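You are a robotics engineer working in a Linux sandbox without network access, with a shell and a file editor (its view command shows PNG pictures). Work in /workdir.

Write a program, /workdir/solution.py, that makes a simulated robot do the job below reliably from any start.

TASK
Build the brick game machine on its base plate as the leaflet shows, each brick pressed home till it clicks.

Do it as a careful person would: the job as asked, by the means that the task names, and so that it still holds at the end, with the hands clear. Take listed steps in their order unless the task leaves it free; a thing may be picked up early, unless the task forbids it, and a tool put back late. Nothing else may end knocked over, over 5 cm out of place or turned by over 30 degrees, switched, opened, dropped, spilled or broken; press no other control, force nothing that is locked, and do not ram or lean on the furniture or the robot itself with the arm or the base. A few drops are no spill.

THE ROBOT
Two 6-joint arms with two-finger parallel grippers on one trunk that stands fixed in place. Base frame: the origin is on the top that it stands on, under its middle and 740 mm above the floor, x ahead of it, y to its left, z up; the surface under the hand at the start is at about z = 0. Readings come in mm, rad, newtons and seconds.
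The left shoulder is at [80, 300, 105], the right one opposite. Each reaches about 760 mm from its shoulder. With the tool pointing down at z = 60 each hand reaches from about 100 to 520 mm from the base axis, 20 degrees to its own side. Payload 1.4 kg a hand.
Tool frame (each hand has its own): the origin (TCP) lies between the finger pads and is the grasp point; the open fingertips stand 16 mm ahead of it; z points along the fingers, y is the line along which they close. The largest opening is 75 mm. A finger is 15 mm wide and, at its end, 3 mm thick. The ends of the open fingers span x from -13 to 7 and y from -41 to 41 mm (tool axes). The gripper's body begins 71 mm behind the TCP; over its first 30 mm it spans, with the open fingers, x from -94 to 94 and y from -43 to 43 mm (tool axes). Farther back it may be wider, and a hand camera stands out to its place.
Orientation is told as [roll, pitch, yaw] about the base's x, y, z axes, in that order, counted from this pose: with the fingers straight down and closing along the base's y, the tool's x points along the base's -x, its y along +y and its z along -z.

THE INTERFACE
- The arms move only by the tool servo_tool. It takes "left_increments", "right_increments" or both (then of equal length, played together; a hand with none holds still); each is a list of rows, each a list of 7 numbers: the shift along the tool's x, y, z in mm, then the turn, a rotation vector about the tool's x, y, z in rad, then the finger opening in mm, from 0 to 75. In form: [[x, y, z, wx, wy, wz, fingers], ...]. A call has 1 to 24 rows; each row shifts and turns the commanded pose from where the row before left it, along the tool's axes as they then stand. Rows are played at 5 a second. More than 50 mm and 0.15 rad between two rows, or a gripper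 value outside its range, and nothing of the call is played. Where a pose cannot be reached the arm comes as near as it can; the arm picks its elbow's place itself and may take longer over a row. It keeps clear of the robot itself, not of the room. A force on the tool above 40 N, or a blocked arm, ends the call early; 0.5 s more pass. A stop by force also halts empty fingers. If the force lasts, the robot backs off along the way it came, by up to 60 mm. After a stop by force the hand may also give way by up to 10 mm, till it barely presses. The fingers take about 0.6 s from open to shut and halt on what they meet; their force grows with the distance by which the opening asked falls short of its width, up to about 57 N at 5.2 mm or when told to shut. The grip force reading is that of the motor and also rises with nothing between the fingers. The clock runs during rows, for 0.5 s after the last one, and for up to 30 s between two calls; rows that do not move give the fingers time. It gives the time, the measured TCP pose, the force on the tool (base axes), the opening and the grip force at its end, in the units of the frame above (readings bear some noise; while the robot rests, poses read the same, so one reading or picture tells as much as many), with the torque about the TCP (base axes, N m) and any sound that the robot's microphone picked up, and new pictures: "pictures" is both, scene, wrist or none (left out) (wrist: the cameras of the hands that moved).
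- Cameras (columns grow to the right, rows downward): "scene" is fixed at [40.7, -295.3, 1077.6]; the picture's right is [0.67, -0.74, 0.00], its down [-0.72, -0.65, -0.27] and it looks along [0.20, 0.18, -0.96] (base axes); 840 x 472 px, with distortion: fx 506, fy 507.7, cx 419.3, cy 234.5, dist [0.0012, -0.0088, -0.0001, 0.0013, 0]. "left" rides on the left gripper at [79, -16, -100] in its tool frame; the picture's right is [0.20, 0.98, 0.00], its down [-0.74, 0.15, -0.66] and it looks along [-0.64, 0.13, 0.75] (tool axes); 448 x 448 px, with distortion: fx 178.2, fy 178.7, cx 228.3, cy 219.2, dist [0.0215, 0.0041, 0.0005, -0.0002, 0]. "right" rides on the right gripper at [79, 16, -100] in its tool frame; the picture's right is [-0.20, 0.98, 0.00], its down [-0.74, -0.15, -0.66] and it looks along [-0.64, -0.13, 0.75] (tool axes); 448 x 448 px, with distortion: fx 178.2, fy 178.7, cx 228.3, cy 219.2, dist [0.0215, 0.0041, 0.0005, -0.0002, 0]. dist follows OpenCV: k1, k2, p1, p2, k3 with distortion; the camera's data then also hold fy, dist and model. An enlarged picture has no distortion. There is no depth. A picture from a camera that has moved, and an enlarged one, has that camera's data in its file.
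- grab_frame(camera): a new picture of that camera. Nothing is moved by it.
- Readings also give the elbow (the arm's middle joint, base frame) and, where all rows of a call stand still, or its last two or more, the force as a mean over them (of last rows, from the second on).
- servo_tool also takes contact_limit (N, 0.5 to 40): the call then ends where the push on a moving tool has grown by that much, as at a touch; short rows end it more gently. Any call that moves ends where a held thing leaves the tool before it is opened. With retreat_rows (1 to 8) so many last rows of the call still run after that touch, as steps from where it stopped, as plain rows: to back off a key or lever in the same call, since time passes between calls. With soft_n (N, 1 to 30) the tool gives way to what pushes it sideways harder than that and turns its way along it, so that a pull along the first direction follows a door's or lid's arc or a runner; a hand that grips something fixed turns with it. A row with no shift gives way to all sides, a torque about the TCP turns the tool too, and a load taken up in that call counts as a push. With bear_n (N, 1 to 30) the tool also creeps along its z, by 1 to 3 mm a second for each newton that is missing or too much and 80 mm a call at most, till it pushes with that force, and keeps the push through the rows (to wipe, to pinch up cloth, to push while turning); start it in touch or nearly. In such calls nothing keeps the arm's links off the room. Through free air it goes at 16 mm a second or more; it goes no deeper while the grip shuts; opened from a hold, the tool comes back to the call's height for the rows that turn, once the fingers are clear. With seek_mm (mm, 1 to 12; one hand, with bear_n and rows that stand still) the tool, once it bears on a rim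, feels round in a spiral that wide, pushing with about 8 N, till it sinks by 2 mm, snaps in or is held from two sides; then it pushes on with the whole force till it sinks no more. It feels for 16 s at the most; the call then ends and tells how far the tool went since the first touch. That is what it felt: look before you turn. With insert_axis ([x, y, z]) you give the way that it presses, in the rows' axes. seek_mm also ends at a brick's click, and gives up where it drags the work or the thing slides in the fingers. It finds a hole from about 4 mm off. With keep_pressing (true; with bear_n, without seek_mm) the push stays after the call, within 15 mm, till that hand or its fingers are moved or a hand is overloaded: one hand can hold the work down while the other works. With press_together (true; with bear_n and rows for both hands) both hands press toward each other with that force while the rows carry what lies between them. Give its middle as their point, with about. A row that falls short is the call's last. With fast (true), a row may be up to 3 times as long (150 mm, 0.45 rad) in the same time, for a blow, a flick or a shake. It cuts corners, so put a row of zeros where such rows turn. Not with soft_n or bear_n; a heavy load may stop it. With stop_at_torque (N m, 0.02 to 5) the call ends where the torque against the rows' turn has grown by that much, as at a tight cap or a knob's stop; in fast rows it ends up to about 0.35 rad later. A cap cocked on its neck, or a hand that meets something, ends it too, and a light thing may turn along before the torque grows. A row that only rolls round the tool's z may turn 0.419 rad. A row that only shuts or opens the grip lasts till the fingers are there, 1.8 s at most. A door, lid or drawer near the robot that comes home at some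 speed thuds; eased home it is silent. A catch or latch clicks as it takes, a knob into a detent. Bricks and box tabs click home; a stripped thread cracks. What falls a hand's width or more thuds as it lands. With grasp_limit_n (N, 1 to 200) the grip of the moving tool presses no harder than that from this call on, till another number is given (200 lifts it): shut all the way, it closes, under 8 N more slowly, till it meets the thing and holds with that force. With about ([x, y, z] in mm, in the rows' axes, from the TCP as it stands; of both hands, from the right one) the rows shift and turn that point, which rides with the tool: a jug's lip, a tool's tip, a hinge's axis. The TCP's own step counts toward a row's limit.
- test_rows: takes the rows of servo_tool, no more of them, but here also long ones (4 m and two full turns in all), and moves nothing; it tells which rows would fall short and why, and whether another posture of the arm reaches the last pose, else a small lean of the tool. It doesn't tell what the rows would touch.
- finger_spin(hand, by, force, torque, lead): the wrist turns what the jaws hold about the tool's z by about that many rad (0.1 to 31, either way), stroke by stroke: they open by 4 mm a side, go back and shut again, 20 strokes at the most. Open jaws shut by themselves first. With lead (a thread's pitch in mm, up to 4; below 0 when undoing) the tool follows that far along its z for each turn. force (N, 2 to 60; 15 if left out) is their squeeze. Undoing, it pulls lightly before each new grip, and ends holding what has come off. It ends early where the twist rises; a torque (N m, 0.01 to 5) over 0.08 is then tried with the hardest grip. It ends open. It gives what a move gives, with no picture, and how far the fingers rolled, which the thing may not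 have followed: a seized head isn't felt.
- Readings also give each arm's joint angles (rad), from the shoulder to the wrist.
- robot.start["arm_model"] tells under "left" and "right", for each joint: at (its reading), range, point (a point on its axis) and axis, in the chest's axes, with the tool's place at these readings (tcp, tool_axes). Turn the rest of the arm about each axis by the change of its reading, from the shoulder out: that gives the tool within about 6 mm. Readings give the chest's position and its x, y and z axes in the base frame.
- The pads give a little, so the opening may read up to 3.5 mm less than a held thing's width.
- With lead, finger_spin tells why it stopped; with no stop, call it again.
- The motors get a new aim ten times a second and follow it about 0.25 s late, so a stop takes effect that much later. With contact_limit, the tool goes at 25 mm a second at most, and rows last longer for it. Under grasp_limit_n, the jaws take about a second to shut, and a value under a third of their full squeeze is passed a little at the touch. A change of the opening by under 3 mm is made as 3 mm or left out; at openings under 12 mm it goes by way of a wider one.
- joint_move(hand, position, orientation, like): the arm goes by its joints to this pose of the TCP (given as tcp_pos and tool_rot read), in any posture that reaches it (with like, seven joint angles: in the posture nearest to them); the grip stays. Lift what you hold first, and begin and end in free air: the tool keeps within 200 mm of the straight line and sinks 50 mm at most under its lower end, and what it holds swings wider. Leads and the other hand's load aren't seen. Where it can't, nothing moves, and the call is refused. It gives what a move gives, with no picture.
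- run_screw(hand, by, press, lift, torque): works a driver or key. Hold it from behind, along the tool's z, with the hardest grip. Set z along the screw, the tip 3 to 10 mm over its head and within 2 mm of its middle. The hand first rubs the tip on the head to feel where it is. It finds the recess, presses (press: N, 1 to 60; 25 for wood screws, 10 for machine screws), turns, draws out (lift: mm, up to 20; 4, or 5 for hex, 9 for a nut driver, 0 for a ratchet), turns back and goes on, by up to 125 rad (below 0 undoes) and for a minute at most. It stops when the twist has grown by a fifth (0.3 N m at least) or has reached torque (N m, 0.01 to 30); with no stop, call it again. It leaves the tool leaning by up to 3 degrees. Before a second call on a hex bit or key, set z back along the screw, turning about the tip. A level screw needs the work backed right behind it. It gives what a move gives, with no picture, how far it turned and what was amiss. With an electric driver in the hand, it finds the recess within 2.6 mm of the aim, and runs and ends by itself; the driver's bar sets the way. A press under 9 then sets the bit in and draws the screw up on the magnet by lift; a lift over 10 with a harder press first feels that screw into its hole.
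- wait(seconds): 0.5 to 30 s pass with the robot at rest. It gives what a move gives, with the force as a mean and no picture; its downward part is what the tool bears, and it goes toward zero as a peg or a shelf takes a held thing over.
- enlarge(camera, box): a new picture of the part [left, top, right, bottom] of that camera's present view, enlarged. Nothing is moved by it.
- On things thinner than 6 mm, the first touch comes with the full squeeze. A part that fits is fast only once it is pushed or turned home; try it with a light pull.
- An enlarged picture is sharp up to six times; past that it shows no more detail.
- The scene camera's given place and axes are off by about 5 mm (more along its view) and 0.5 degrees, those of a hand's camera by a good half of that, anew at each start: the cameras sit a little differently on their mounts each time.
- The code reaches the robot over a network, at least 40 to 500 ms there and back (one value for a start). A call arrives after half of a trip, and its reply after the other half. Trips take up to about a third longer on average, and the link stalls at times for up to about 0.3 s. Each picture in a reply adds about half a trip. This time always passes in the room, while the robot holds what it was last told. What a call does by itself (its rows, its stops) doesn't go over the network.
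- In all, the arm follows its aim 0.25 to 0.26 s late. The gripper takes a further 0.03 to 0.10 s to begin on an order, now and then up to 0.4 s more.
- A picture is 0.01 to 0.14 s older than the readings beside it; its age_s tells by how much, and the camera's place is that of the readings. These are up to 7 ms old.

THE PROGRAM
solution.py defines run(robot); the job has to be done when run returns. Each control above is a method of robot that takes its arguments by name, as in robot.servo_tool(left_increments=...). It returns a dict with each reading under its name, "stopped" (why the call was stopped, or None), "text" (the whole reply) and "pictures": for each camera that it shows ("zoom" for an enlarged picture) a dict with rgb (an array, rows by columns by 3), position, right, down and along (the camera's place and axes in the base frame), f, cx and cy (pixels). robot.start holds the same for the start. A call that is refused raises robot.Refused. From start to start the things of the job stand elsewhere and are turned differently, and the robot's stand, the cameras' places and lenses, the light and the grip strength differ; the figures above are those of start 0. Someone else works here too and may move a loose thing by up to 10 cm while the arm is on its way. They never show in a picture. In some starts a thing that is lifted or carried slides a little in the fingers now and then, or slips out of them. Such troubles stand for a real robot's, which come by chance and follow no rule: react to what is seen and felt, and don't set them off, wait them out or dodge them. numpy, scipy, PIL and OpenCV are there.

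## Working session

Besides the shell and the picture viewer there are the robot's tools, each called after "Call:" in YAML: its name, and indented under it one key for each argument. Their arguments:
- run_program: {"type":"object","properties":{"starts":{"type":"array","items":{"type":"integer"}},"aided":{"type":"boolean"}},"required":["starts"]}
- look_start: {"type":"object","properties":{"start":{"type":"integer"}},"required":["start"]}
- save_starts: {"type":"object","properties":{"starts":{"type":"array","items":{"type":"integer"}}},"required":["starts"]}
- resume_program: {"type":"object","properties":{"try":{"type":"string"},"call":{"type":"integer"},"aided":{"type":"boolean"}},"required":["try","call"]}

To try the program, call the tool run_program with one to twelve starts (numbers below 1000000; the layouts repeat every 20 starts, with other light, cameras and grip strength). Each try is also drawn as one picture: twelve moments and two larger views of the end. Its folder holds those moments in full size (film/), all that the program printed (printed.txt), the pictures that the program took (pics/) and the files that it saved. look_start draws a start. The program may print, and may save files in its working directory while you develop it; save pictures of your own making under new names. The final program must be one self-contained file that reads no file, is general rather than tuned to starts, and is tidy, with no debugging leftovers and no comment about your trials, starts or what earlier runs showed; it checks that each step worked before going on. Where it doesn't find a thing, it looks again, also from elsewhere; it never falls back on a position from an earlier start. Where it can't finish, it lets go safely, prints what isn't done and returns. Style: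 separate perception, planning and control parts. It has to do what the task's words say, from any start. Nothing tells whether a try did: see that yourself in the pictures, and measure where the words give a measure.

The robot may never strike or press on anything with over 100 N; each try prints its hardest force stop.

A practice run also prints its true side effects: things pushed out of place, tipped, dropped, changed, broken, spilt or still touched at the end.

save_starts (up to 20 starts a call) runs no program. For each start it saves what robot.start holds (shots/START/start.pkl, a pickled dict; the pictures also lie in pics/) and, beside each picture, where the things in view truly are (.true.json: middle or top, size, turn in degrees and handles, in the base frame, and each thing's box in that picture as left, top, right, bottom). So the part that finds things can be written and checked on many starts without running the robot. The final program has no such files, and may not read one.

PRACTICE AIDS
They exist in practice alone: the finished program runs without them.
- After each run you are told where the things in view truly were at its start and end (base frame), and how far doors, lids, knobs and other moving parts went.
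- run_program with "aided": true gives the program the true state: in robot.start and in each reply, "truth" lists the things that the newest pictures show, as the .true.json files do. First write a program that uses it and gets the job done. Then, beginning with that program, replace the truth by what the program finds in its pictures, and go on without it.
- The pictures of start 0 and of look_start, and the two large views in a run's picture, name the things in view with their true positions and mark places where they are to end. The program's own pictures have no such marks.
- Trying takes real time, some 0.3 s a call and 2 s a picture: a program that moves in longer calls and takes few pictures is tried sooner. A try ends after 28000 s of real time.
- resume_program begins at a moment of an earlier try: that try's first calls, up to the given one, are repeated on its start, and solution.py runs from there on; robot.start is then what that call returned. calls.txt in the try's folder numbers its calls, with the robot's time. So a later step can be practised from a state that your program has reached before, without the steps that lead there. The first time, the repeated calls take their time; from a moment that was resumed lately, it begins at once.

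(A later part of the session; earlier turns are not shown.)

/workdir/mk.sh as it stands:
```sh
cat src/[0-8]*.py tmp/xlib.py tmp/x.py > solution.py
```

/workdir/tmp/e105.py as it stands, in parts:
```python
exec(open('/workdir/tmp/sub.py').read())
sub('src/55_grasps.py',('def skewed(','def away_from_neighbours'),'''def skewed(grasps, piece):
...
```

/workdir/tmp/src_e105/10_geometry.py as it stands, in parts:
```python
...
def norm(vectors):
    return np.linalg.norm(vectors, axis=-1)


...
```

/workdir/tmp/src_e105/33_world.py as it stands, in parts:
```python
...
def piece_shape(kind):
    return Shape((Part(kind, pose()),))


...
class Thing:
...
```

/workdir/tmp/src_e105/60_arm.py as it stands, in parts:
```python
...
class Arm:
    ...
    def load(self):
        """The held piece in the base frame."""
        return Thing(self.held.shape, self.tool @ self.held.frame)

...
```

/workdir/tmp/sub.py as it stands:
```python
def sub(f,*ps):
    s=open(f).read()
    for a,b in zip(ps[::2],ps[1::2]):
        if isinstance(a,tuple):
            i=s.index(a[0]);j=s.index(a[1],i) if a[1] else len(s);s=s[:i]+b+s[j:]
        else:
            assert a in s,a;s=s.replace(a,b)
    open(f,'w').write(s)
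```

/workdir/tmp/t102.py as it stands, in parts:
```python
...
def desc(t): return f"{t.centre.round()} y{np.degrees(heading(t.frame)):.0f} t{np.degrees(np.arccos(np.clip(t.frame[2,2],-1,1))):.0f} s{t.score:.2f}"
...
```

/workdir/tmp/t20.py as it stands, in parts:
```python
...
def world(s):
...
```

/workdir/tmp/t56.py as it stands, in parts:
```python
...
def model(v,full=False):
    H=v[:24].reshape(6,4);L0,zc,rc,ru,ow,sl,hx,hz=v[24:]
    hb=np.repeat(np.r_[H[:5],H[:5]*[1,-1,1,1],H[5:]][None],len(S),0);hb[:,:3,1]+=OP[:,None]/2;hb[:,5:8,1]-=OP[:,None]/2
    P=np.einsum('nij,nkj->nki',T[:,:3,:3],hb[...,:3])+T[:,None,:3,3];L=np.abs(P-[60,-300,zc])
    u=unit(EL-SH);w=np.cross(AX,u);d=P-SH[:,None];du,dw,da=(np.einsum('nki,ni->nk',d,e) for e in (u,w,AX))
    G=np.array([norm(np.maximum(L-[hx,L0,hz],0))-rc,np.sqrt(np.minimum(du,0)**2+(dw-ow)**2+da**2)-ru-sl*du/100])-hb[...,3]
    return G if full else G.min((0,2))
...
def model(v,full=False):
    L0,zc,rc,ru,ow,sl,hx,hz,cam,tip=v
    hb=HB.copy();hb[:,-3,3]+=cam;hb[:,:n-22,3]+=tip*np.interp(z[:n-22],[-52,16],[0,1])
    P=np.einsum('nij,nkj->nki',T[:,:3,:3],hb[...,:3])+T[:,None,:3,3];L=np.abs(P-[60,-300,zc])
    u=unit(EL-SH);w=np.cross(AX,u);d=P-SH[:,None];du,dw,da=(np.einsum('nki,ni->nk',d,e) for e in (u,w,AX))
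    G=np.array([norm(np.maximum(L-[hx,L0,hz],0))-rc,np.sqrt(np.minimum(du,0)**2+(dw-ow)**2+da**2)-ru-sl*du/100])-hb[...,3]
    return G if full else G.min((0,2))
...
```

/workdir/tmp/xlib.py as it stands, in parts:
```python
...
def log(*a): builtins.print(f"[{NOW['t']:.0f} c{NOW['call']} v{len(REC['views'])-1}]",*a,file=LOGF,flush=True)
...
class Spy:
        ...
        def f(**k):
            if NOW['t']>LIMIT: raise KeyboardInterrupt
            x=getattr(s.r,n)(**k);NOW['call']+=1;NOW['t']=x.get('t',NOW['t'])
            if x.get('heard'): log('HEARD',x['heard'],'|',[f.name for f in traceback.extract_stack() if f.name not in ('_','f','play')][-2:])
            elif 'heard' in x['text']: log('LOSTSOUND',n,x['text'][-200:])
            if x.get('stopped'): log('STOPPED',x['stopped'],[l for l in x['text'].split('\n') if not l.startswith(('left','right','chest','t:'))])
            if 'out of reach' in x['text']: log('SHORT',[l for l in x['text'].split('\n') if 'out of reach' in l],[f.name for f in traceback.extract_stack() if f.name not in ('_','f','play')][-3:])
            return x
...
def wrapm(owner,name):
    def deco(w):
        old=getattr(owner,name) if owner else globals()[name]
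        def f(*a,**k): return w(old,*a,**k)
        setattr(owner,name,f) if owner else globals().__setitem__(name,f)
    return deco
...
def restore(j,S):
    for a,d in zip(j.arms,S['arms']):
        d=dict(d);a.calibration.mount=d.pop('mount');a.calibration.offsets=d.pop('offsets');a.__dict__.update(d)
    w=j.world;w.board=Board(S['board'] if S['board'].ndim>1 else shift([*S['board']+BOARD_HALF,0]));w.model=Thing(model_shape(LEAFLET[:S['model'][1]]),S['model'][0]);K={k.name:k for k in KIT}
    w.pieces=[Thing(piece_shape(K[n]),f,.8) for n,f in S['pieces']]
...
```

View /workdir/runs/073_start1405/film.png

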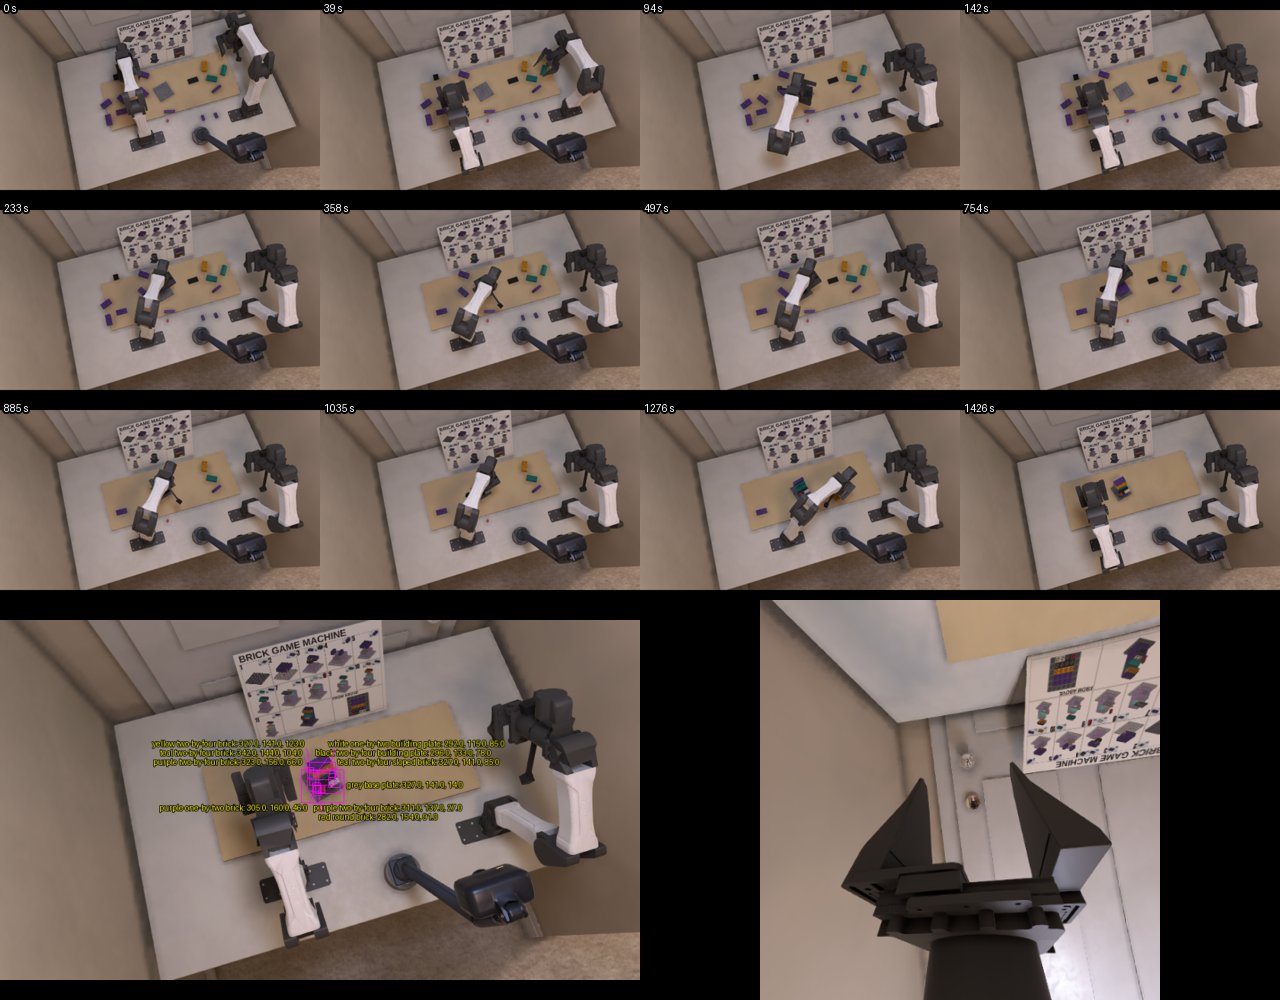

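View /workdir/tmp/a.png

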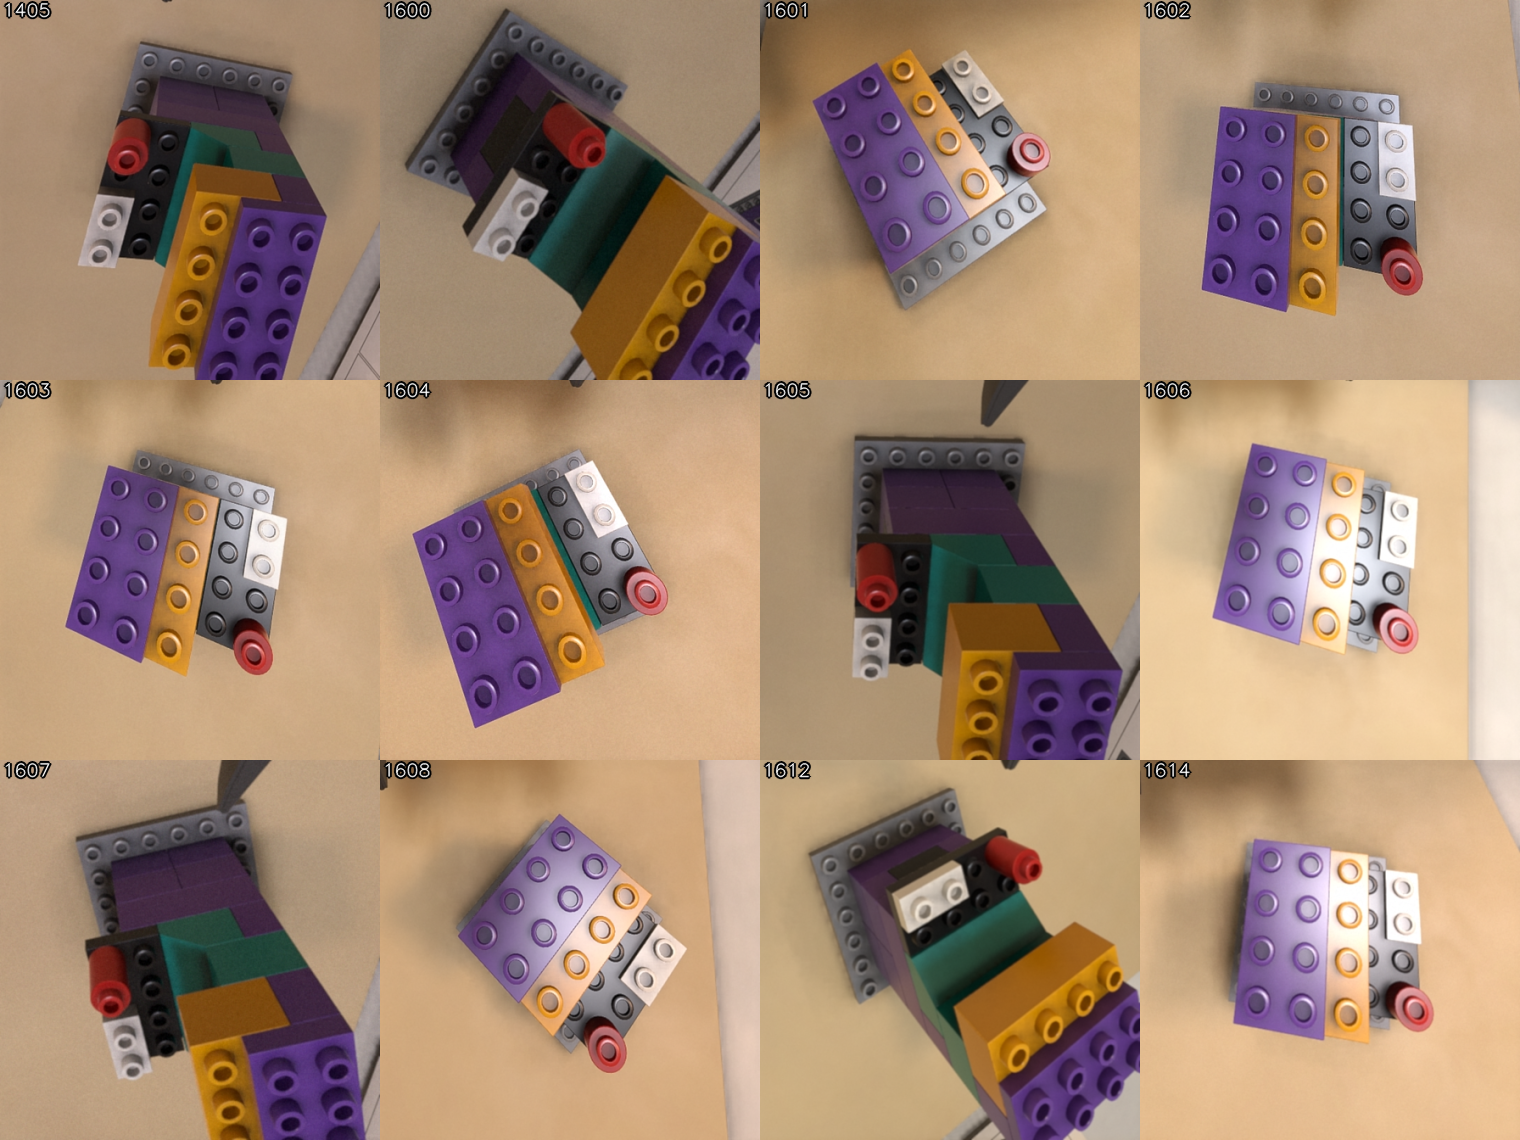

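```bash
cd /workdir && cat tmp/x.py; cat tmp/xlib.py; head -3 runs/072_start1405/calls.txt | cut -c1-200; sed -n '300,400p' runs/072_start1405/calls.txt | cut -c1-90; cat tmp/cs.py
```

```text
LIMIT=3600;RESUME=None;DEVLOOK=False

import pickle,time,traceback,builtins
np.set_printoptions(precision=2,suppress=True,linewidth=220)
LOGF=open('dev.txt','w');REC=dict(pulses=[],views=[],fits=[]);NOW=dict(t=0,call=0,pic=0)
def log(*a): builtins.print(f"[{NOW['t']:.0f} c{NOW['call']} v{len(REC['views'])-1}]",*a,file=LOGF,flush=True)
def print(*a):
    log('PRINT',*a)
    if not str(a[0]).startswith(('Step','Not done: the','Setback')): builtins.print(f"{NOW['t']:.0f}",*a)
class Spy:
    def __init__(s,r):
        s.r=r;s.start=dict(r.start)
        if RESUME: s.start['pictures']=pickle.load(open(f'/workdir/runs/{RESUME[0]}/rec.pkl','rb'))['start']['pictures']
        s.Refused=r.Refused
    def __getattr__(s,n):
        def f(**k):
            if NOW['t']>LIMIT: raise KeyboardInterrupt
            x=getattr(s.r,n)(**k);NOW['call']+=1;NOW['t']=x.get('t',NOW['t'])
            if x.get('heard'): log('HEARD',x['heard'],'|',[f.name for f in traceback.extract_stack() if f.name not in ('_','f','play')][-2:])
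            elif 'heard' in x['text']: log('LOSTSOUND',n,x['text'][-200:])
            if x.get('stopped'): log('STOPPED',x['stopped'],[l for l in x['text'].split('\n') if not l.startswith(('left','right','chest','t:'))])
            if 'out of reach' in x['text']: log('SHORT',[l for l in x['text'].split('\n') if 'out of reach' in l],[f.name for f in traceback.extract_stack() if f.name not in ('_','f','play')][-3:])
            return x
        return f
def wrapm(owner,name):
    def deco(w):
        old=getattr(owner,name) if owner else globals()[name]
        def f(*a,**k): return w(old,*a,**k)
        setattr(owner,name,f) if owner else globals().__setitem__(name,f)
    return deco
DEG=np.array([1,1,1,57.3,57.3,57.3])
def desc(t): return f"{t.kind.name} {t.centre.round()} y{np.degrees(heading(t.frame)):.0f} t{np.degrees(np.arccos(np.clip(t.frame[2,2],-1,1))):.0f} s{t.score:.2f}"
@wrapm(Arm,'take')
def _(o,a,area):
    v=o(a,area);d=dict(v.data);d['rgb']=cv2.imencode('.jpg',d['rgb'],[cv2.IMWRITE_JPEG_QUALITY,97,cv2.IMWRITE_JPEG_SAMPLING_FACTOR,cv2.IMWRITE_JPEG_SAMPLING_FACTOR_444])[1]
    w=JOB[0].world
    REC['views'].append(dict(data=d,hand=a.hand,q=v.q,camera=v.camera,mount=a.calibration.mount,opening=v.opening,board=w.board and w.board.frame,model=w.model and (w.model.frame.copy(),len(w.model.shape.parts))));return v
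@wrapm(Arm,'nudge')
def _(o,a,e,J):
    q=a.q.copy();K=(a.bands.copy(),a.stiction.copy());aims=[];p=a.play
    a.play=lambda A,*r:(aims.append(np.array(A)),p(A,*r))
    try:o(a,e,J)
    finally:del a.play
    REC['pulses'].append((a.hand,q,aims[0]-q,a.q-q,K,e))
@wrapm(None,'refit')
def _(o,p,t,c,f=()):
    r=o(p,t,c,f);REC['fits'].append((len(REC['views'])-1,t.kind.name,len(t.shape.parts),t.frame.copy(),c,r.frame.copy(),r.score,[x.extremes for x in f]));return r
@wrapm(None,'pieces_in')
def _(o,v,*a):
    r=o(v,*a)
    if JOB[0].world.pieces:log('  found',[desc(t) for t in r if t.score>.4])
    return r
@wrapm(None,'mount_from_fingertips')
def _(o,v):
    r=o(v);log('mount',round(r[1],2));return r
@wrapm(Job,'prepare')
def _(o,j):
    r=o(j);log('board',j.world.board.frame[:2,3],heading(j.world.board.frame),'offsets',[a.calibration.offsets*1e3 for a in j.arms])
    for t in j.world.things:log('  ',desc(t))
    return r
@wrapm(None,'pick_up')
def _(o,s,m):
    log(f'PICK #{LEAFLET.index(JOB[0].missing[0])}',desc(m.piece),m.arm.hand,f'own {s.space(m.arm).own_clearance(m.arm.calibration.solve(m.piece.frame@m.grasp.tool),m.grasp.opening):.0f} cost {m.cost:.1f} facing {m.grasp.facing} pitch {m.grasp.pitch:.2f} studs {m.grasp.on_studs} skew {norm(m.grasp.skew):.2f}',None if m.spot is None else m.spot[:3,3].round());snap()
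    o(s,m);log('  held',m.arm.opening,f'{m.arm.held.score:.2f}',twist_between(inverse(m.grasp.tool),m.arm.held.frame)*DEG)
@wrapm(None,'close_in')
def _(o,a,p,g,m):
    n=len(REC['pulses']);o(a,p,g,m);log('  grasp err',twist_between(p.frame@g.tool,a.tool)*DEG,'pulses',len(REC['pulses'])-n,f"s{REC['fits'][-1][6]:.2f}")
@wrapm(Seating,'observe')
def _(o,s,*a):
    o(s,*a);log('    ',[f.name for f in traceback.extract_stack() if f.name not in ('_','f','clicks')][-1][:5],getattr(s.arm,'asked',0),'miss',s.miss*DEG,f'{s.arm.held.score:.2f} {s.model.score:.2f}','F',s.arm.force,'W',s.seat[:3,3].round(1),(s.model.frame[2,:2]*57).round(1),f'd{norm(s.ranging.sights[-1])-s.ranging.distance:.1f}');s.arm.asked=0
@wrapm(Seating,'run')
def _(o,s):
    r=o(s);log('SEATED',s.part.kind.name);return r
@wrapm(None,'press_with_fingertips')
def _(o,s,p):
    n=len(s.sounds);o(s,p);log('FINGERTIP',p.part.kind.name,p.top.round(),'click' in s.sounds[n:])
@wrapm(Arm,'press')
def _(o,a,p,f,*t):
    o(a,p,f,*t);a.asked=f
    if not a.held: log('     tip',f,'F',a.force,apply(inverse(JOB[0].world.model.frame)@a.tool,p).round(1))
@wrapm(Seating,'let_go')
def _(o,s):
    o(s)
    if DEVLOOK: s.arm.look(s.model.extremes)
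@wrapm(Job,'prepare')
def _(o,j):
    if RESUME is None: return o(j)
    R=pickle.load(open(f'/workdir/runs/{RESUME[0]}/rec.pkl','rb'));restore(j,R['snaps'][RESUME[1]]);NOW['call']=RESUME[1];return True
@wrapm(Job,'build')
def _(o,j):
    try:o(j)
    except Exception as e:
        if not isinstance(e,Setback):print(traceback.format_exc()[-900:])
        raise
@wrapm(Arm,'allows')
def _(o,*a):
    r=o(*a);log('  allows',r);return r
@wrapm(None,'likeliest_offset')
def _(o,f):
    r=o(f)
    if f:log('    offset',r,'after',f[-1])
    return r
for _n in ('look_around','search_table','find_model','inspect_model'):
    @wrapm(Station,_n)
    def _(o,*a,_n=_n):
        log(_n);return o(*a)
JOB=[];SNAPS={}
@wrapm(Job,'__init__')
def _(o,j,r): o(j,r);JOB.append(j)
def snap():
    j=JOB[0];w=j.world
    SNAPS[NOW['call']]=pickle.loads(pickle.dumps(dict(arms=[dict(aim=a.aim,push=a.push,bands=a.bands,stiction=a.stiction,fingers=a.fingers,given_mount=a.given_mount,mount=a.calibration.mount,offsets=a.calibration.offsets,q=a.q) for a in j.arms],board=w.board.frame,model=(w.model.frame,len(w.model.shape.parts)),pieces=[(p.kind.name,p.frame) for p in w.pieces])))
def restore(j,S):
    for a,d in zip(j.arms,S['arms']):
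        d=dict(d);a.calibration.mount=d.pop('mount');a.calibration.offsets=d.pop('offsets');a.__dict__.update(d)
    w=j.world;w.board=Board(S['board'] if S['board'].ndim>1 else shift([*S['board']+BOARD_HALF,0]));w.model=Thing(model_shape(LEAFLET[:S['model'][1]]),S['model'][0]);K={k.name:k for k in KIT}
    w.pieces=[Thing(piece_shape(K[n]),f,.8) for n,f in S['pieces']]
@wrapm(None,'run')
def _(o,robot):
    try: o(Spy(robot))
    except KeyboardInterrupt: print('LIMIT')
    except Exception: print(traceback.format_exc()[-900:])
    finally:
        builtins.print('built',17-len(JOB[0].missing),'t',round(NOW['t']),'cpu',round(time.process_time()));REC['snaps']=SNAPS;REC['start']=robot.start
        size=len(pickle.dumps(REC))
        for v in REC['views']:
            if size<36e6: break
            old=v['data']['rgb'];v['data']['rgb']=cv2.imencode('.jpg',cv2.imdecode(old,1),[cv2.IMWRITE_JPEG_QUALITY,80])[1];size-=len(old)-len(v['data']['rgb'])
        pickle.dump(REC,open('rec.pkl','wb'))
1 0.8 s joint_move
2 3.1 s servo_tool
3 3.9 s joint_move
300 450.1 s enlarge
301 452.3 s servo_tool
302 452.4 s enlarge
303 454.6 s servo_tool
304 454.6 s enlarge
305 455.8 s servo_tool
306 455.9 s enlarge
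307 459.3 s servo_tool
308 459.4 s enlarge
309 461.2 s servo_tool
310 461.2 s enlarge
311 463.3 s servo_tool
312 463.4 s enlarge
313 465.4 s servo_tool
314 465.4 s enlarge
315 467.2 s servo_tool
316 467.3 s enlarge
317 474.6 s servo_tool
318 475.4 s joint_move
319 478.8 s servo_tool
320 478.8 s enlarge
321 485.0 s servo_tool
322 487.4 s servo_tool
323 487.4 s enlarge
324 495.1 s servo_tool
325 496.6 s servo_tool
326 496.7 s enlarge
327 500.7 s servo_tool
328 501.5 s joint_move
329 506.5 s servo_tool
330 506.5 s enlarge
331 512.9 s servo_tool
332 515.7 s servo_tool
333 515.7 s enlarge
334 518.7 s servo_tool
335 518.8 s enlarge
336 528.3 s servo_tool
337 529.9 s servo_tool
338 529.9 s enlarge
339 532.3 s servo_tool
340 532.4 s enlarge
341 534.2 s servo_tool
342 534.2 s enlarge
343 538.7 s servo_tool
344 538.8 s enlarge
345 543.4 s servo_tool
346 543.5 s enlarge
347 545.2 s servo_tool
348 545.3 s enlarge
349 547.3 s servo_tool
350 547.4 s enlarge
351 549.6 s servo_tool
352 549.6 s enlarge
353 551.6 s servo_tool
354 551.7 s enlarge
355 554.5 s servo_tool
356 554.6 s enlarge
357 557.4 s servo_tool
358 557.4 s enlarge
359 559.2 s servo_tool
360 559.3 s enlarge
361 561.9 s servo_tool
362 562.0 s enlarge
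363 566.8 s servo_tool
364 567.6 s joint_move
365 571.0 s servo_tool
366 571.0 s enlarge
367 573.3 s servo_tool
368 573.3 s enlarge
369 578.8 s servo_tool
370 580.3 s servo_tool
371 580.4 s enlarge
372 582.2 s servo_tool
373 582.2 s enlarge
374 584.3 s servo_tool
375 584.3 s enlarge
376 585.9 s servo_tool
377 586.0 s enlarge
378 588.4 s servo_tool
379 588.4 s enlarge
380 590.5 s servo_tool
381 590.5 s enlarge
382 592.1 s servo_tool
383 592.2 s enlarge
384 594.0 s servo_tool
385 594.0 s enlarge
386 596.0 s servo_tool
387 596.1 s enlarge
388 598.3 s servo_tool
389 598.4 s enlarge
390 606.3 s servo_tool
391 607.1 s joint_move
392 612.6 s servo_tool
393 612.7 s enlarge
394 615.8 s servo_tool
395 616.5 s joint_move
396 618.0 s servo_tool
397 619.2 s servo_tool
398 620.3 s servo_tool
399 626.7 s servo_tool
400 627.9 s servo_tool
import sys,glob,json,cv2,numpy as np
run=sys.argv[1];lo,hi=int(sys.argv[2]),int(sys.argv[3]);gap=int(sys.argv[4]) if len(sys.argv)>4 else 4
S=int(sys.argv[5]) if len(sys.argv)>5 else 140;N=1400//S
d=f'/workdir/runs/{run}'
calls=[int(l.split()[0]) for l in open(d+'/calls.txt') if 'enlarge' in l]
fs=sorted(glob.glob(d+'/pics/*_zoom.png'),key=lambda f:int(f.split('/')[-1].split('_')[0]))
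assert len(fs)<=len(calls)
if len(fs)<len(calls): print('pics',len(fs),'of',len(calls),fs[-1])
ims=[]
for i,(c,f) in enumerate(zip(calls,fs)):
    if lo<=c<=hi and (i+1==len(calls) or calls[i+1]-c>=gap):
        im=cv2.resize(cv2.imread(f),(S,S),interpolation=cv2.INTER_AREA)
        for col,w in(((0,0,0),3),((255,255,255),1)):cv2.putText(im,str(c),(2,14),0,.5,col,w,cv2.LINE_AA)
        ims.append(im)
print(len(ims))
while len(ims)%N: ims.append(ims[0]*0)
cv2.imwrite('/workdir/tmp/a.png',np.vstack([np.hstack(ims[i:i+N]) for i in range(0,len(ims),N)]))
```

```bash
cd /workdir && python3 tmp/cs.py 072_start1405 318 440 2 140; sed -n '400,440p' runs/072_start1405/calls.txt | tr '\n' ';'
```

```text
47
400 627.9 s servo_tool;401 627.9 s enlarge;402 634.5 s servo_tool;403 636.1 s servo_tool;404 636.2 s enlarge;405 641.0 s servo_tool;406 641.8 s joint_move;407 645.2 s servo_tool;408 645.3 s enlarge;409 651.6 s servo_tool;410 654.0 s servo_tool;411 654.0 s enlarge;412 662.3 s servo_tool;413 663.9 s servo_tool;414 663.9 s enlarge;415 668.2 s servo_tool;416 669.0 s joint_move;417 674.0 s servo_tool;418 674.0 s enlarge;419 680.7 s servo_tool;420 683.4 s servo_tool;421 683.5 s enlarge;422 686.7 s servo_tool;423 686.7 s enlarge;424 695.6 s servo_tool;425 696.9 s servo_tool;426 697.0 s enlarge;427 698.8 s servo_tool;428 698.9 s enlarge;429 701.3 s servo_tool;430 701.3 s enlarge;431 703.8 s servo_tool;432 703.8 s enlarge;433 709.4 s servo_tool;434 711.3 s servo_tool;435 711.4 s enlarge;436 714.0 s servo_tool;437 714.1 s enlarge;438 716.7 s servo_tool;439 716.7 s enlarge;440 718.8 s servo_tool;
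```

View /workdir/tmp/a.png

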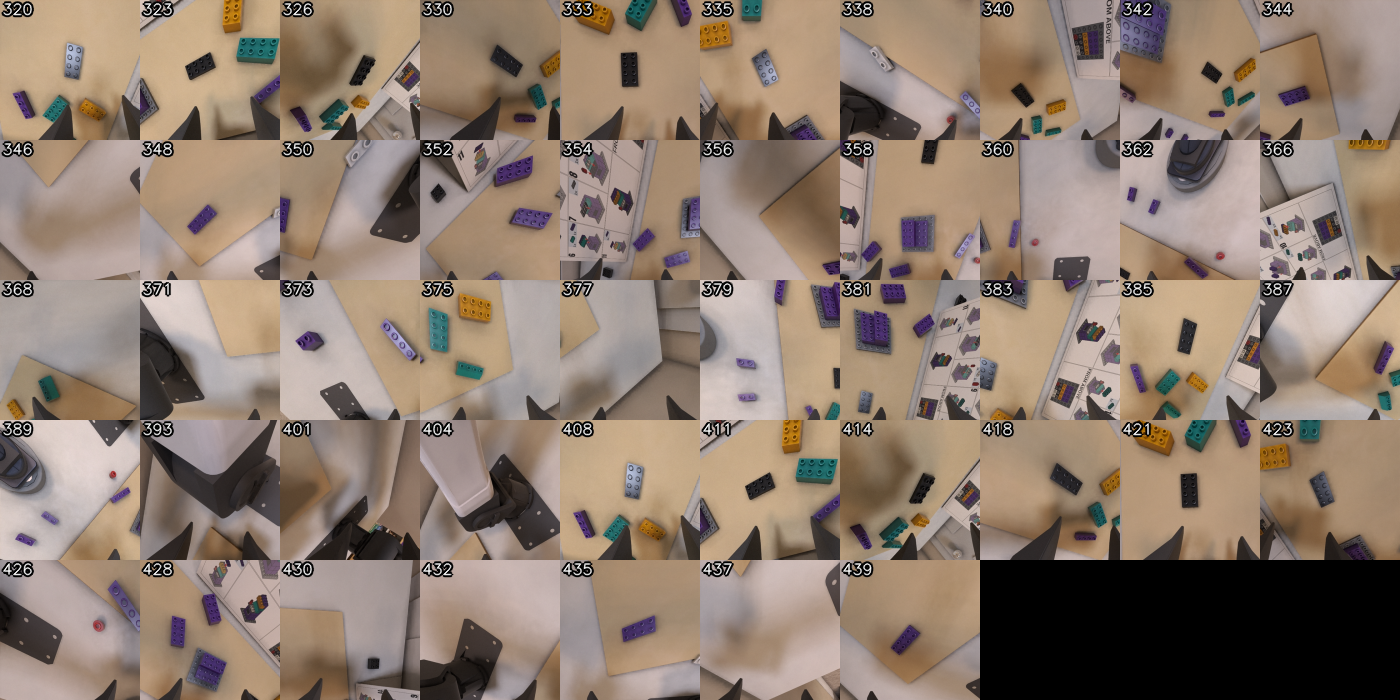

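```bash
cd /workdir && python3 - <<'E'
exec(open('/workdir/tmp/sub.py').read())
sub('tmp/xlib.py',"board=w.board.frame,model=(w.model.frame,len(w.model.shape.parts)),pieces","board=w.board.frame,aside=w.board.leaflet_aside,model=(w.model.frame,len(w.model.shape.parts)),pieces",
"    w.pieces=[Thing(piece_shape(K[n])","    w.board.leaflet_aside=S.get('aside',0.)\n    w.pieces=[Thing(piece_shape(K[n])")
E
echo "LIMIT=315;RESUME=None;DEVLOOK=False" > tmp/x.py; sh mk.sh
```

```text
(no output)
```

Call:
resume_program:
  try: "072_start1405"
  call: 0

```text
refused: call: 1 to 2108 in that try
```

Call:
save_starts:
  starts: [1405]

```text
shots/1405: start.pkl, pics/000_scene.true.json, pics/000_right.true.json, pics/000_left.true.json
```

```bash
cd /workdir && cat > tmp/x1405.py <<'E'
@wrapm(Spy,'__init__')
def _(o,s,r):
    s.r=r;s.start=dict(r.start);s.Refused=r.Refused;s.start['pictures']=pickle.load(open('/workdir/shots/1405/start.pkl','rb'))['pictures']
E
(echo "LIMIT=315;RESUME=None;DEVLOOK=False"; cat tmp/x1405.py) > tmp/x.py; sh mk.sh; ls shots/1405
```

```text
pics
start.pkl
```

Call:
resume_program:
  try: "072_start1405"
  call: 1

```text
start 1405: the program ran to its end; ended at 316 s after 212 calls; force stops 0; side effects: cabinet is still touched; picture: runs/075_start1405/film.png
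truly, at the start (base frame, mm): grey base plate middle [318.0, 129.0, 14.0], turned -75.0 degrees; purple two-by-four brick middle [338.0, 477.0, 21.0], turned -67.0 degrees; purple two-by-four brick middle [346.0, 247.0, 21.0], turned -149.0 degrees; black two-by-two brick middle [490.0, 382.0, 16.0], turned 90.0 degrees; purple two-by-four brick middle [335.0, 378.0, 21.0], turned 37.0 degrees; purple one-by-two brick middle [90.0, -126.0, 12.0], turned -175.0 degrees; purple one-by-two brick middle [98.0, -48.0, 12.0], turned -1.0 degrees; purple two-by-four brick middle [454.0, 214.0, 21.0], turned -125.0 degrees; purple two-by-four brick middle [239.0, 484.0, 21.0], turned 179.0 degrees; purple one-by-four brick middle [241.0, -182.0, 21.0], turned -68.0 degrees; teal two-by-four sloped brick middle [343.0, -267.0, 21.0], turned -124.0 degrees; black two-by-four building plate middle [336.0, -65.0, 14.0], turned -88.0 degrees; red round brick middle [140.0, 156.0, 12.0], turned -12.0 degrees; teal two-by-four brick middle [312.0, -177.0, 21.0], turned -119.0 degrees; purple one-by-four brick middle [187.0, 130.0, 21.0], turned -105.0 degrees; yellow two-by-four brick middle [401.0, -161.0, 21.0], turned 159.0 degrees
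truly, at the end (base frame, mm): grey base plate middle [319.0, 129.0, 14.0], turned -74.0 degrees; purple two-by-four brick middle [333.0, 134.0, 59.0], turned 106.0 degrees; purple two-by-four brick middle [303.0, 125.0, 27.0], turned -74.0 degrees; black two-by-two brick middle [490.0, 382.0, 16.0], turned 90.0 degrees; purple two-by-four brick middle [334.0, 134.0, 27.0], turned -74.0 degrees; purple one-by-two brick middle [90.0, -126.0, 12.0], turned -175.0 degrees; purple one-by-two brick middle [98.0, -48.0, 12.0], turned -1.0 degrees; purple two-by-four brick middle [454.0, 214.0, 21.0], turned -125.0 degrees; purple two-by-four brick middle [239.0, 484.0, 21.0], turned 179.0 degrees; purple one-by-four brick middle [241.0, -182.0, 21.0], turned -68.0 degrees; teal two-by-four sloped brick middle [343.0, -267.0, 21.0], turned -124.0 degrees; black two-by-four building plate middle [336.0, -65.0, 14.0], turned -88.0 degrees; red round brick middle [140.0, 156.0, 12.0], turned -12.0 degrees; teal two-by-four brick middle [312.0, -177.0, 21.0], turned -119.0 degrees; purple one-by-four brick middle [187.0, 130.0, 21.0], turned -105.0 degrees; yellow two-by-four brick middle [401.0, -161.0, 21.0], turned 159.0 degrees
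316 LIMIT
built 2 t 316 cpu 88
```

```bash
cd /workdir && grep -E "PICK|board" runs/075_start1405/dev.txt | cut -c1-170; (echo "LIMIT=800;RESUME=('075_start1405',0);DEVLOOK=False"; cat tmp/x1405.py; cat <<'E'
@wrapm(Job,'prepare')
def _(o,j):
    R=pickle.load(open('/workdir/runs/075_start1405/rec.pkl','rb'));S=R['snaps'][max(R['snaps'])]
    for d in S['arms']:
        for k in('aim','q','push','fingers'):d.pop(k)
    S['model']=(S['model'][0],4);S['pieces']=[(n,f) for n,f in S['pieces'] if norm(f[:2,3]-[338,477])>20]
    restore(j,S);NOW['call']=317;log([desc(t) for t in j.world.things],j.world.board.leaflet_aside);return True
E
) > tmp/x.py; sh mk.sh
```

```text
[165 c95 v40] board [339.  84.] 0.0 offsets [array([ -0.69,  -7.89, -16.28, -49.44,  -4.18, -10.08]), array([-14.9 ,  -0.83, -17.09, -38.63, -39.06, -58.18])]
[165 c95 v40] PICK #1 purple 2x4 brick [350. 379.  21.] y37 t1 s0.98 left own 124 cost 1.7 facing 0 pitch -0.30 studs False skew 0.00 None
[247 c149 v56] PICK #2 purple 2x4 brick [360. 247.  21.] y31 t1 s0.91 left own 146 cost 3.2 facing 3 pitch -0.30 studs False skew 0.00 None
[293 c196 v69] PICK #3 purple 2x4 brick [352. 479.  21.] y113 t1 s0.95 left own 193 cost 1.8 facing 0 pitch -0.30 studs False skew 0.00 None
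```

Call:
resume_program:
  try: "072_start1405"
  call: 317

```text
start 1405: the program ran to its end; ended at 801 s after 287 calls; force stops 0; side effects: cabinet is still touched; picture: runs/076_start1405/film.png
truly, at the start (base frame, mm): grey base plate middle [318.0, 129.0, 14.0], turned -75.0 degrees; purple two-by-four brick middle [338.0, 477.0, 21.0], turned -67.0 degrees; purple two-by-four brick middle [346.0, 247.0, 21.0], turned -149.0 degrees; black two-by-two brick middle [490.0, 382.0, 16.0], turned 90.0 degrees; purple two-by-four brick middle [335.0, 378.0, 21.0], turned 37.0 degrees; purple one-by-two brick middle [90.0, -126.0, 12.0], turned -175.0 degrees; purple one-by-two brick middle [98.0, -48.0, 12.0], turned -1.0 degrees; purple two-by-four brick middle [454.0, 214.0, 21.0], turned -125.0 degrees; purple two-by-four brick middle [239.0, 484.0, 21.0], turned 179.0 degrees; purple one-by-four brick middle [241.0, -182.0, 21.0], turned -68.0 degrees; teal two-by-four sloped brick middle [343.0, -267.0, 21.0], turned -124.0 degrees; black two-by-four building plate middle [336.0, -65.0, 14.0], turned -88.0 degrees; red round brick middle [140.0, 156.0, 12.0], turned -12.0 degrees; teal two-by-four brick middle [312.0, -177.0, 21.0], turned -119.0 degrees; purple one-by-four brick middle [187.0, 130.0, 21.0], turned -105.0 degrees; yellow two-by-four brick middle [401.0, -161.0, 21.0], turned 159.0 degrees
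truly, at the end (base frame, mm): grey base plate middle [323.0, 131.0, 14.0], turned -75.0 degrees; purple two-by-four brick middle [308.0, 127.0, 27.0], turned -75.0 degrees; purple two-by-four brick middle [319.0, 147.0, 66.0], turned -165.0 degrees; black two-by-two brick middle [308.0, 127.0, 46.0], turned 105.0 degrees; purple two-by-four brick middle [339.0, 135.0, 27.0], turned -75.0 degrees; purple one-by-two brick middle [314.0, 104.0, 46.0], turned -165.0 degrees; purple one-by-two brick middle [302.0, 150.0, 46.0], turned 15.0 degrees; purple two-by-four brick middle [454.0, 213.0, 21.0], turned -125.0 degrees; purple two-by-four brick middle [339.0, 135.0, 46.0], turned 105.0 degrees; purple one-by-four brick middle [241.0, -182.0, 21.0], turned -68.0 degrees; teal two-by-four sloped brick middle [343.0, -267.0, 21.0], turned -124.0 degrees; black two-by-four building plate middle [336.0, -65.0, 14.0], turned -88.0 degrees; red round brick middle [140.0, 156.0, 12.0], turned -12.0 degrees; teal two-by-four brick middle [312.0, -177.0, 21.0], turned -119.0 degrees; purple one-by-four brick middle [187.0, 130.0, 21.0], turned -105.0 degrees; yellow two-by-four brick middle [401.0, -161.0, 21.0], turned 159.0 degrees
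801 LIMIT
built 7 t 801 cpu 34
```

```bash
cd /workdir && cp tmp/final_073.py solution.py; grep -v "miss" runs/076_start1405/dev.txt | cut -c1-260 | head -50
```

```text
[0 c317 v-1] ['purple 2x4 plate [281. 403.  15.] y89 t1 s0.80', 'purple 1x2 brick [107. -47.  12.] y-2 t1 s0.80', 'purple 1x4 brick [202. 129.  21.] y76 t0 s0.80', 'teal 2x4 brick [ 325. -179.   21.] y61 t0 s0.80', 'purple 2x4 brick [251. 486.  21.] y-1 t1 s0.
[0 c317 v-1] PICK #4 black 2x2 brick [505. 385.  16.] y1 t20 s0.80 left own 152 cost 2.1 facing 0 pitch -0.45 studs False skew 0.00 None
[481 c320 v0]   found []
[481 c320 v0] look_around
[487 c322 v1]   found ['purple 2x4 brick [360. 248.  19.] y31 t0 s0.77', 'black 2x2 brick [581. 351.   9.] y-3 t0 s0.79', 'white 1x2 plate [575. 351.  12.] y86 t1 s0.53']
[487 c322 v1] PRINT Setback: the black 2x2 brick does not lie as it was seen before
[487 c322 v1] PICK #4 black 2x2 brick [581. 351.  12.] y-3 t0 s0.79 left own 205 cost 19.1 facing 0 pitch -0.52 studs False skew 0.20 [410. 360.   9.]
[502 c325 v2]   found ['black 2x2 brick [581. 351.   9.] y87 t0 s0.84']
[512 c336 v4]   grasp err [-0.15 -1.13  0.24 -0.09  0.26  0.14] pulses 5 s0.77
[515 c340 v5]   held 32.9 0.71 [-0.11  0.27 -0.06 -0.41 -0.24  0.37]
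[531 c352 v6]   found ['black 2x2 brick [409. 363.  19.] y60 t1 s0.87']
[531 c352 v6] PICK #4 black 2x2 brick [409. 363.  21.] y60 t1 s0.87 left own 173 cost 1.7 facing 3 pitch -0.30 studs False skew 0.00 None
[533 c354 v7]   found ['black 2x2 brick [410. 362.  19.] y60 t1 s0.92']
[541 c363 v9]   grasp err [-0.71 -0.22 -0.66  0.5  -0.09 -0.04] pulses 3 s0.69
[544 c367 v10]   held 30.5 0.69 [ 0.13  0.61 -0.62 -0.25 -0.48  0.14]
[567 c391 v18] HEARD click | ['push', 'press']
[577 c401 v20] SEATED black 2x2 brick
[577 c401 v20] PRINT Step 3: the black 2x2 brick is on
[581 c404 v20]   allows True
[581 c404 v20] PICK #5 purple 1x2 brick [107. -47.  12.] y-2 t1 s0.80 left own 28 cost 5.2 facing 3 pitch -0.30 studs True skew 0.00 None
[585 c406 v21]   found ['purple 1x2 brick [112. -51.  14.] y-1 t1 s0.90']
[594 c416 v23]   grasp err [ 0.2   0.09  0.06  0.28  0.57 -0.14] pulses 2 s0.73
[598 c420 v24]   held 24.3 0.80 [ 0.04  0.13 -0.19 -0.71 -0.09 -0.19]
[629 c456 v37] HEARD click | ['push', 'press']
[638 c466 v39] SEATED purple 1x2 brick
[638 c466 v39] PRINT Step 4: the purple 1x2 brick is on
[638 c466 v39] PICK #6 purple 1x2 brick [  99. -125.   12.] y5 t1 s0.80 left own 30 cost 8.2 facing 3 pitch -0.30 studs True skew 0.00 None
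[642 c468 v40]   found ['purple 1x2 brick [ 104. -129.   14.] y5 t1 s0.89']
[652 c480 v43]   grasp err [-0.07  0.63 -0.35  0.71  0.6   0.11] pulses 3 s0.73
[656 c484 v44]   held 24.3 0.76 [ 0.18 -0.47 -0.12 -0.78 -0.35  0.41]
[677 c506 v51] HEARD click | ['push', 'press']
[688 c517 v53] SEATED purple 1x2 brick
[688 c517 v53] PRINT Step 4: the purple 1x2 brick is on
[688 c517 v53] PICK #7 purple 2x4 brick [360. 248.  21.] y31 t0 s0.77 left own 158 cost 1.7 facing 0 pitch -0.30 studs False skew 0.00 None
[693 c519 v54]   found ['purple 2x4 brick [362. 247.  21.] y31 t1 s0.97']
[697 c524 v55]   grasp err [-0.29  0.82 -0.98 -0.27 -0.02  0.06] pulses 0 s0.79
[700 c528 v56]   held 30.8 0.74 [-0.21 -0.09 -1.01 -0.32  0.06 -0.03]
[734 c563 v66] SEATED purple 2x4 brick
[744 c572 v67]      tip 4.0 F [-2.2  1.8  1.4] [-15.5  -0.6  64.9]
[746 c573 v67]      tip 9.0 F [-1.7  1.8  8.6] [-15.6  -0.6  64.4]
[748 c574 v67]      tip 14.0 F [-4.1  2.3 13.1] [-15.6  -0.6  64. ]
[750 c575 v67]      tip 19.0 F [-1.8  2.3 18.6] [-15.9  -0.4  63.9]
[752 c576 v67] HEARD click | ['press_with_fingertips', 'press']
[752 c576 v67]      tip 24.0 F [-1.9  1.5 21.6] [-16.2  -0.6  61.3]
[754 c577 v67]      tip 29.0 F [-3.9  4.1 27.9] [-16.8  -1.2  60. ]
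[759 c582 v67] FINGERTIP purple 2x4 brick [-16.   0.  68.] True
[759 c582 v67] PRINT Step 5: the purple 2x4 brick is on
[759 c582 v67] PICK #8 purple 2x4 brick [251. 486.  21.] y-1 t1 s0.80 left own 109 cost 6.3 facing 1 pitch -0.15 studs False skew 0.00 None
[762 c584 v68]   found []
[762 c584 v68] look_around
```

```bash
cd /workdir && echo "LIMIT=3600;RESUME=None;DEVLOOK=False" > tmp/x.py; cat src/[0-8]*.py | cmp - solution.py && cmp solution.py tmp/final_073.py && echo clean; grep -nE "open\(|pickle|truth|/workdir|LIMIT=" solution.py; head -18 solution.py
```

```text
clean
"""Builds the brick game machine of the leaflet on its base plate.

Lengths are in mm, angles in rad, forces in N. A pose is a 4 x 4 matrix; a
twist is a shift followed by a rotation vector, both in the axes of the pose
that it changes.
"""
import collections
import contextlib
import functools
import itertools
import re
from dataclasses import dataclass, field, replace

import cv2
import numpy as np
from scipy.optimize import least_squares
from scipy.spatial import ConvexHull
from scipy.spatial.transform import Rotation
```

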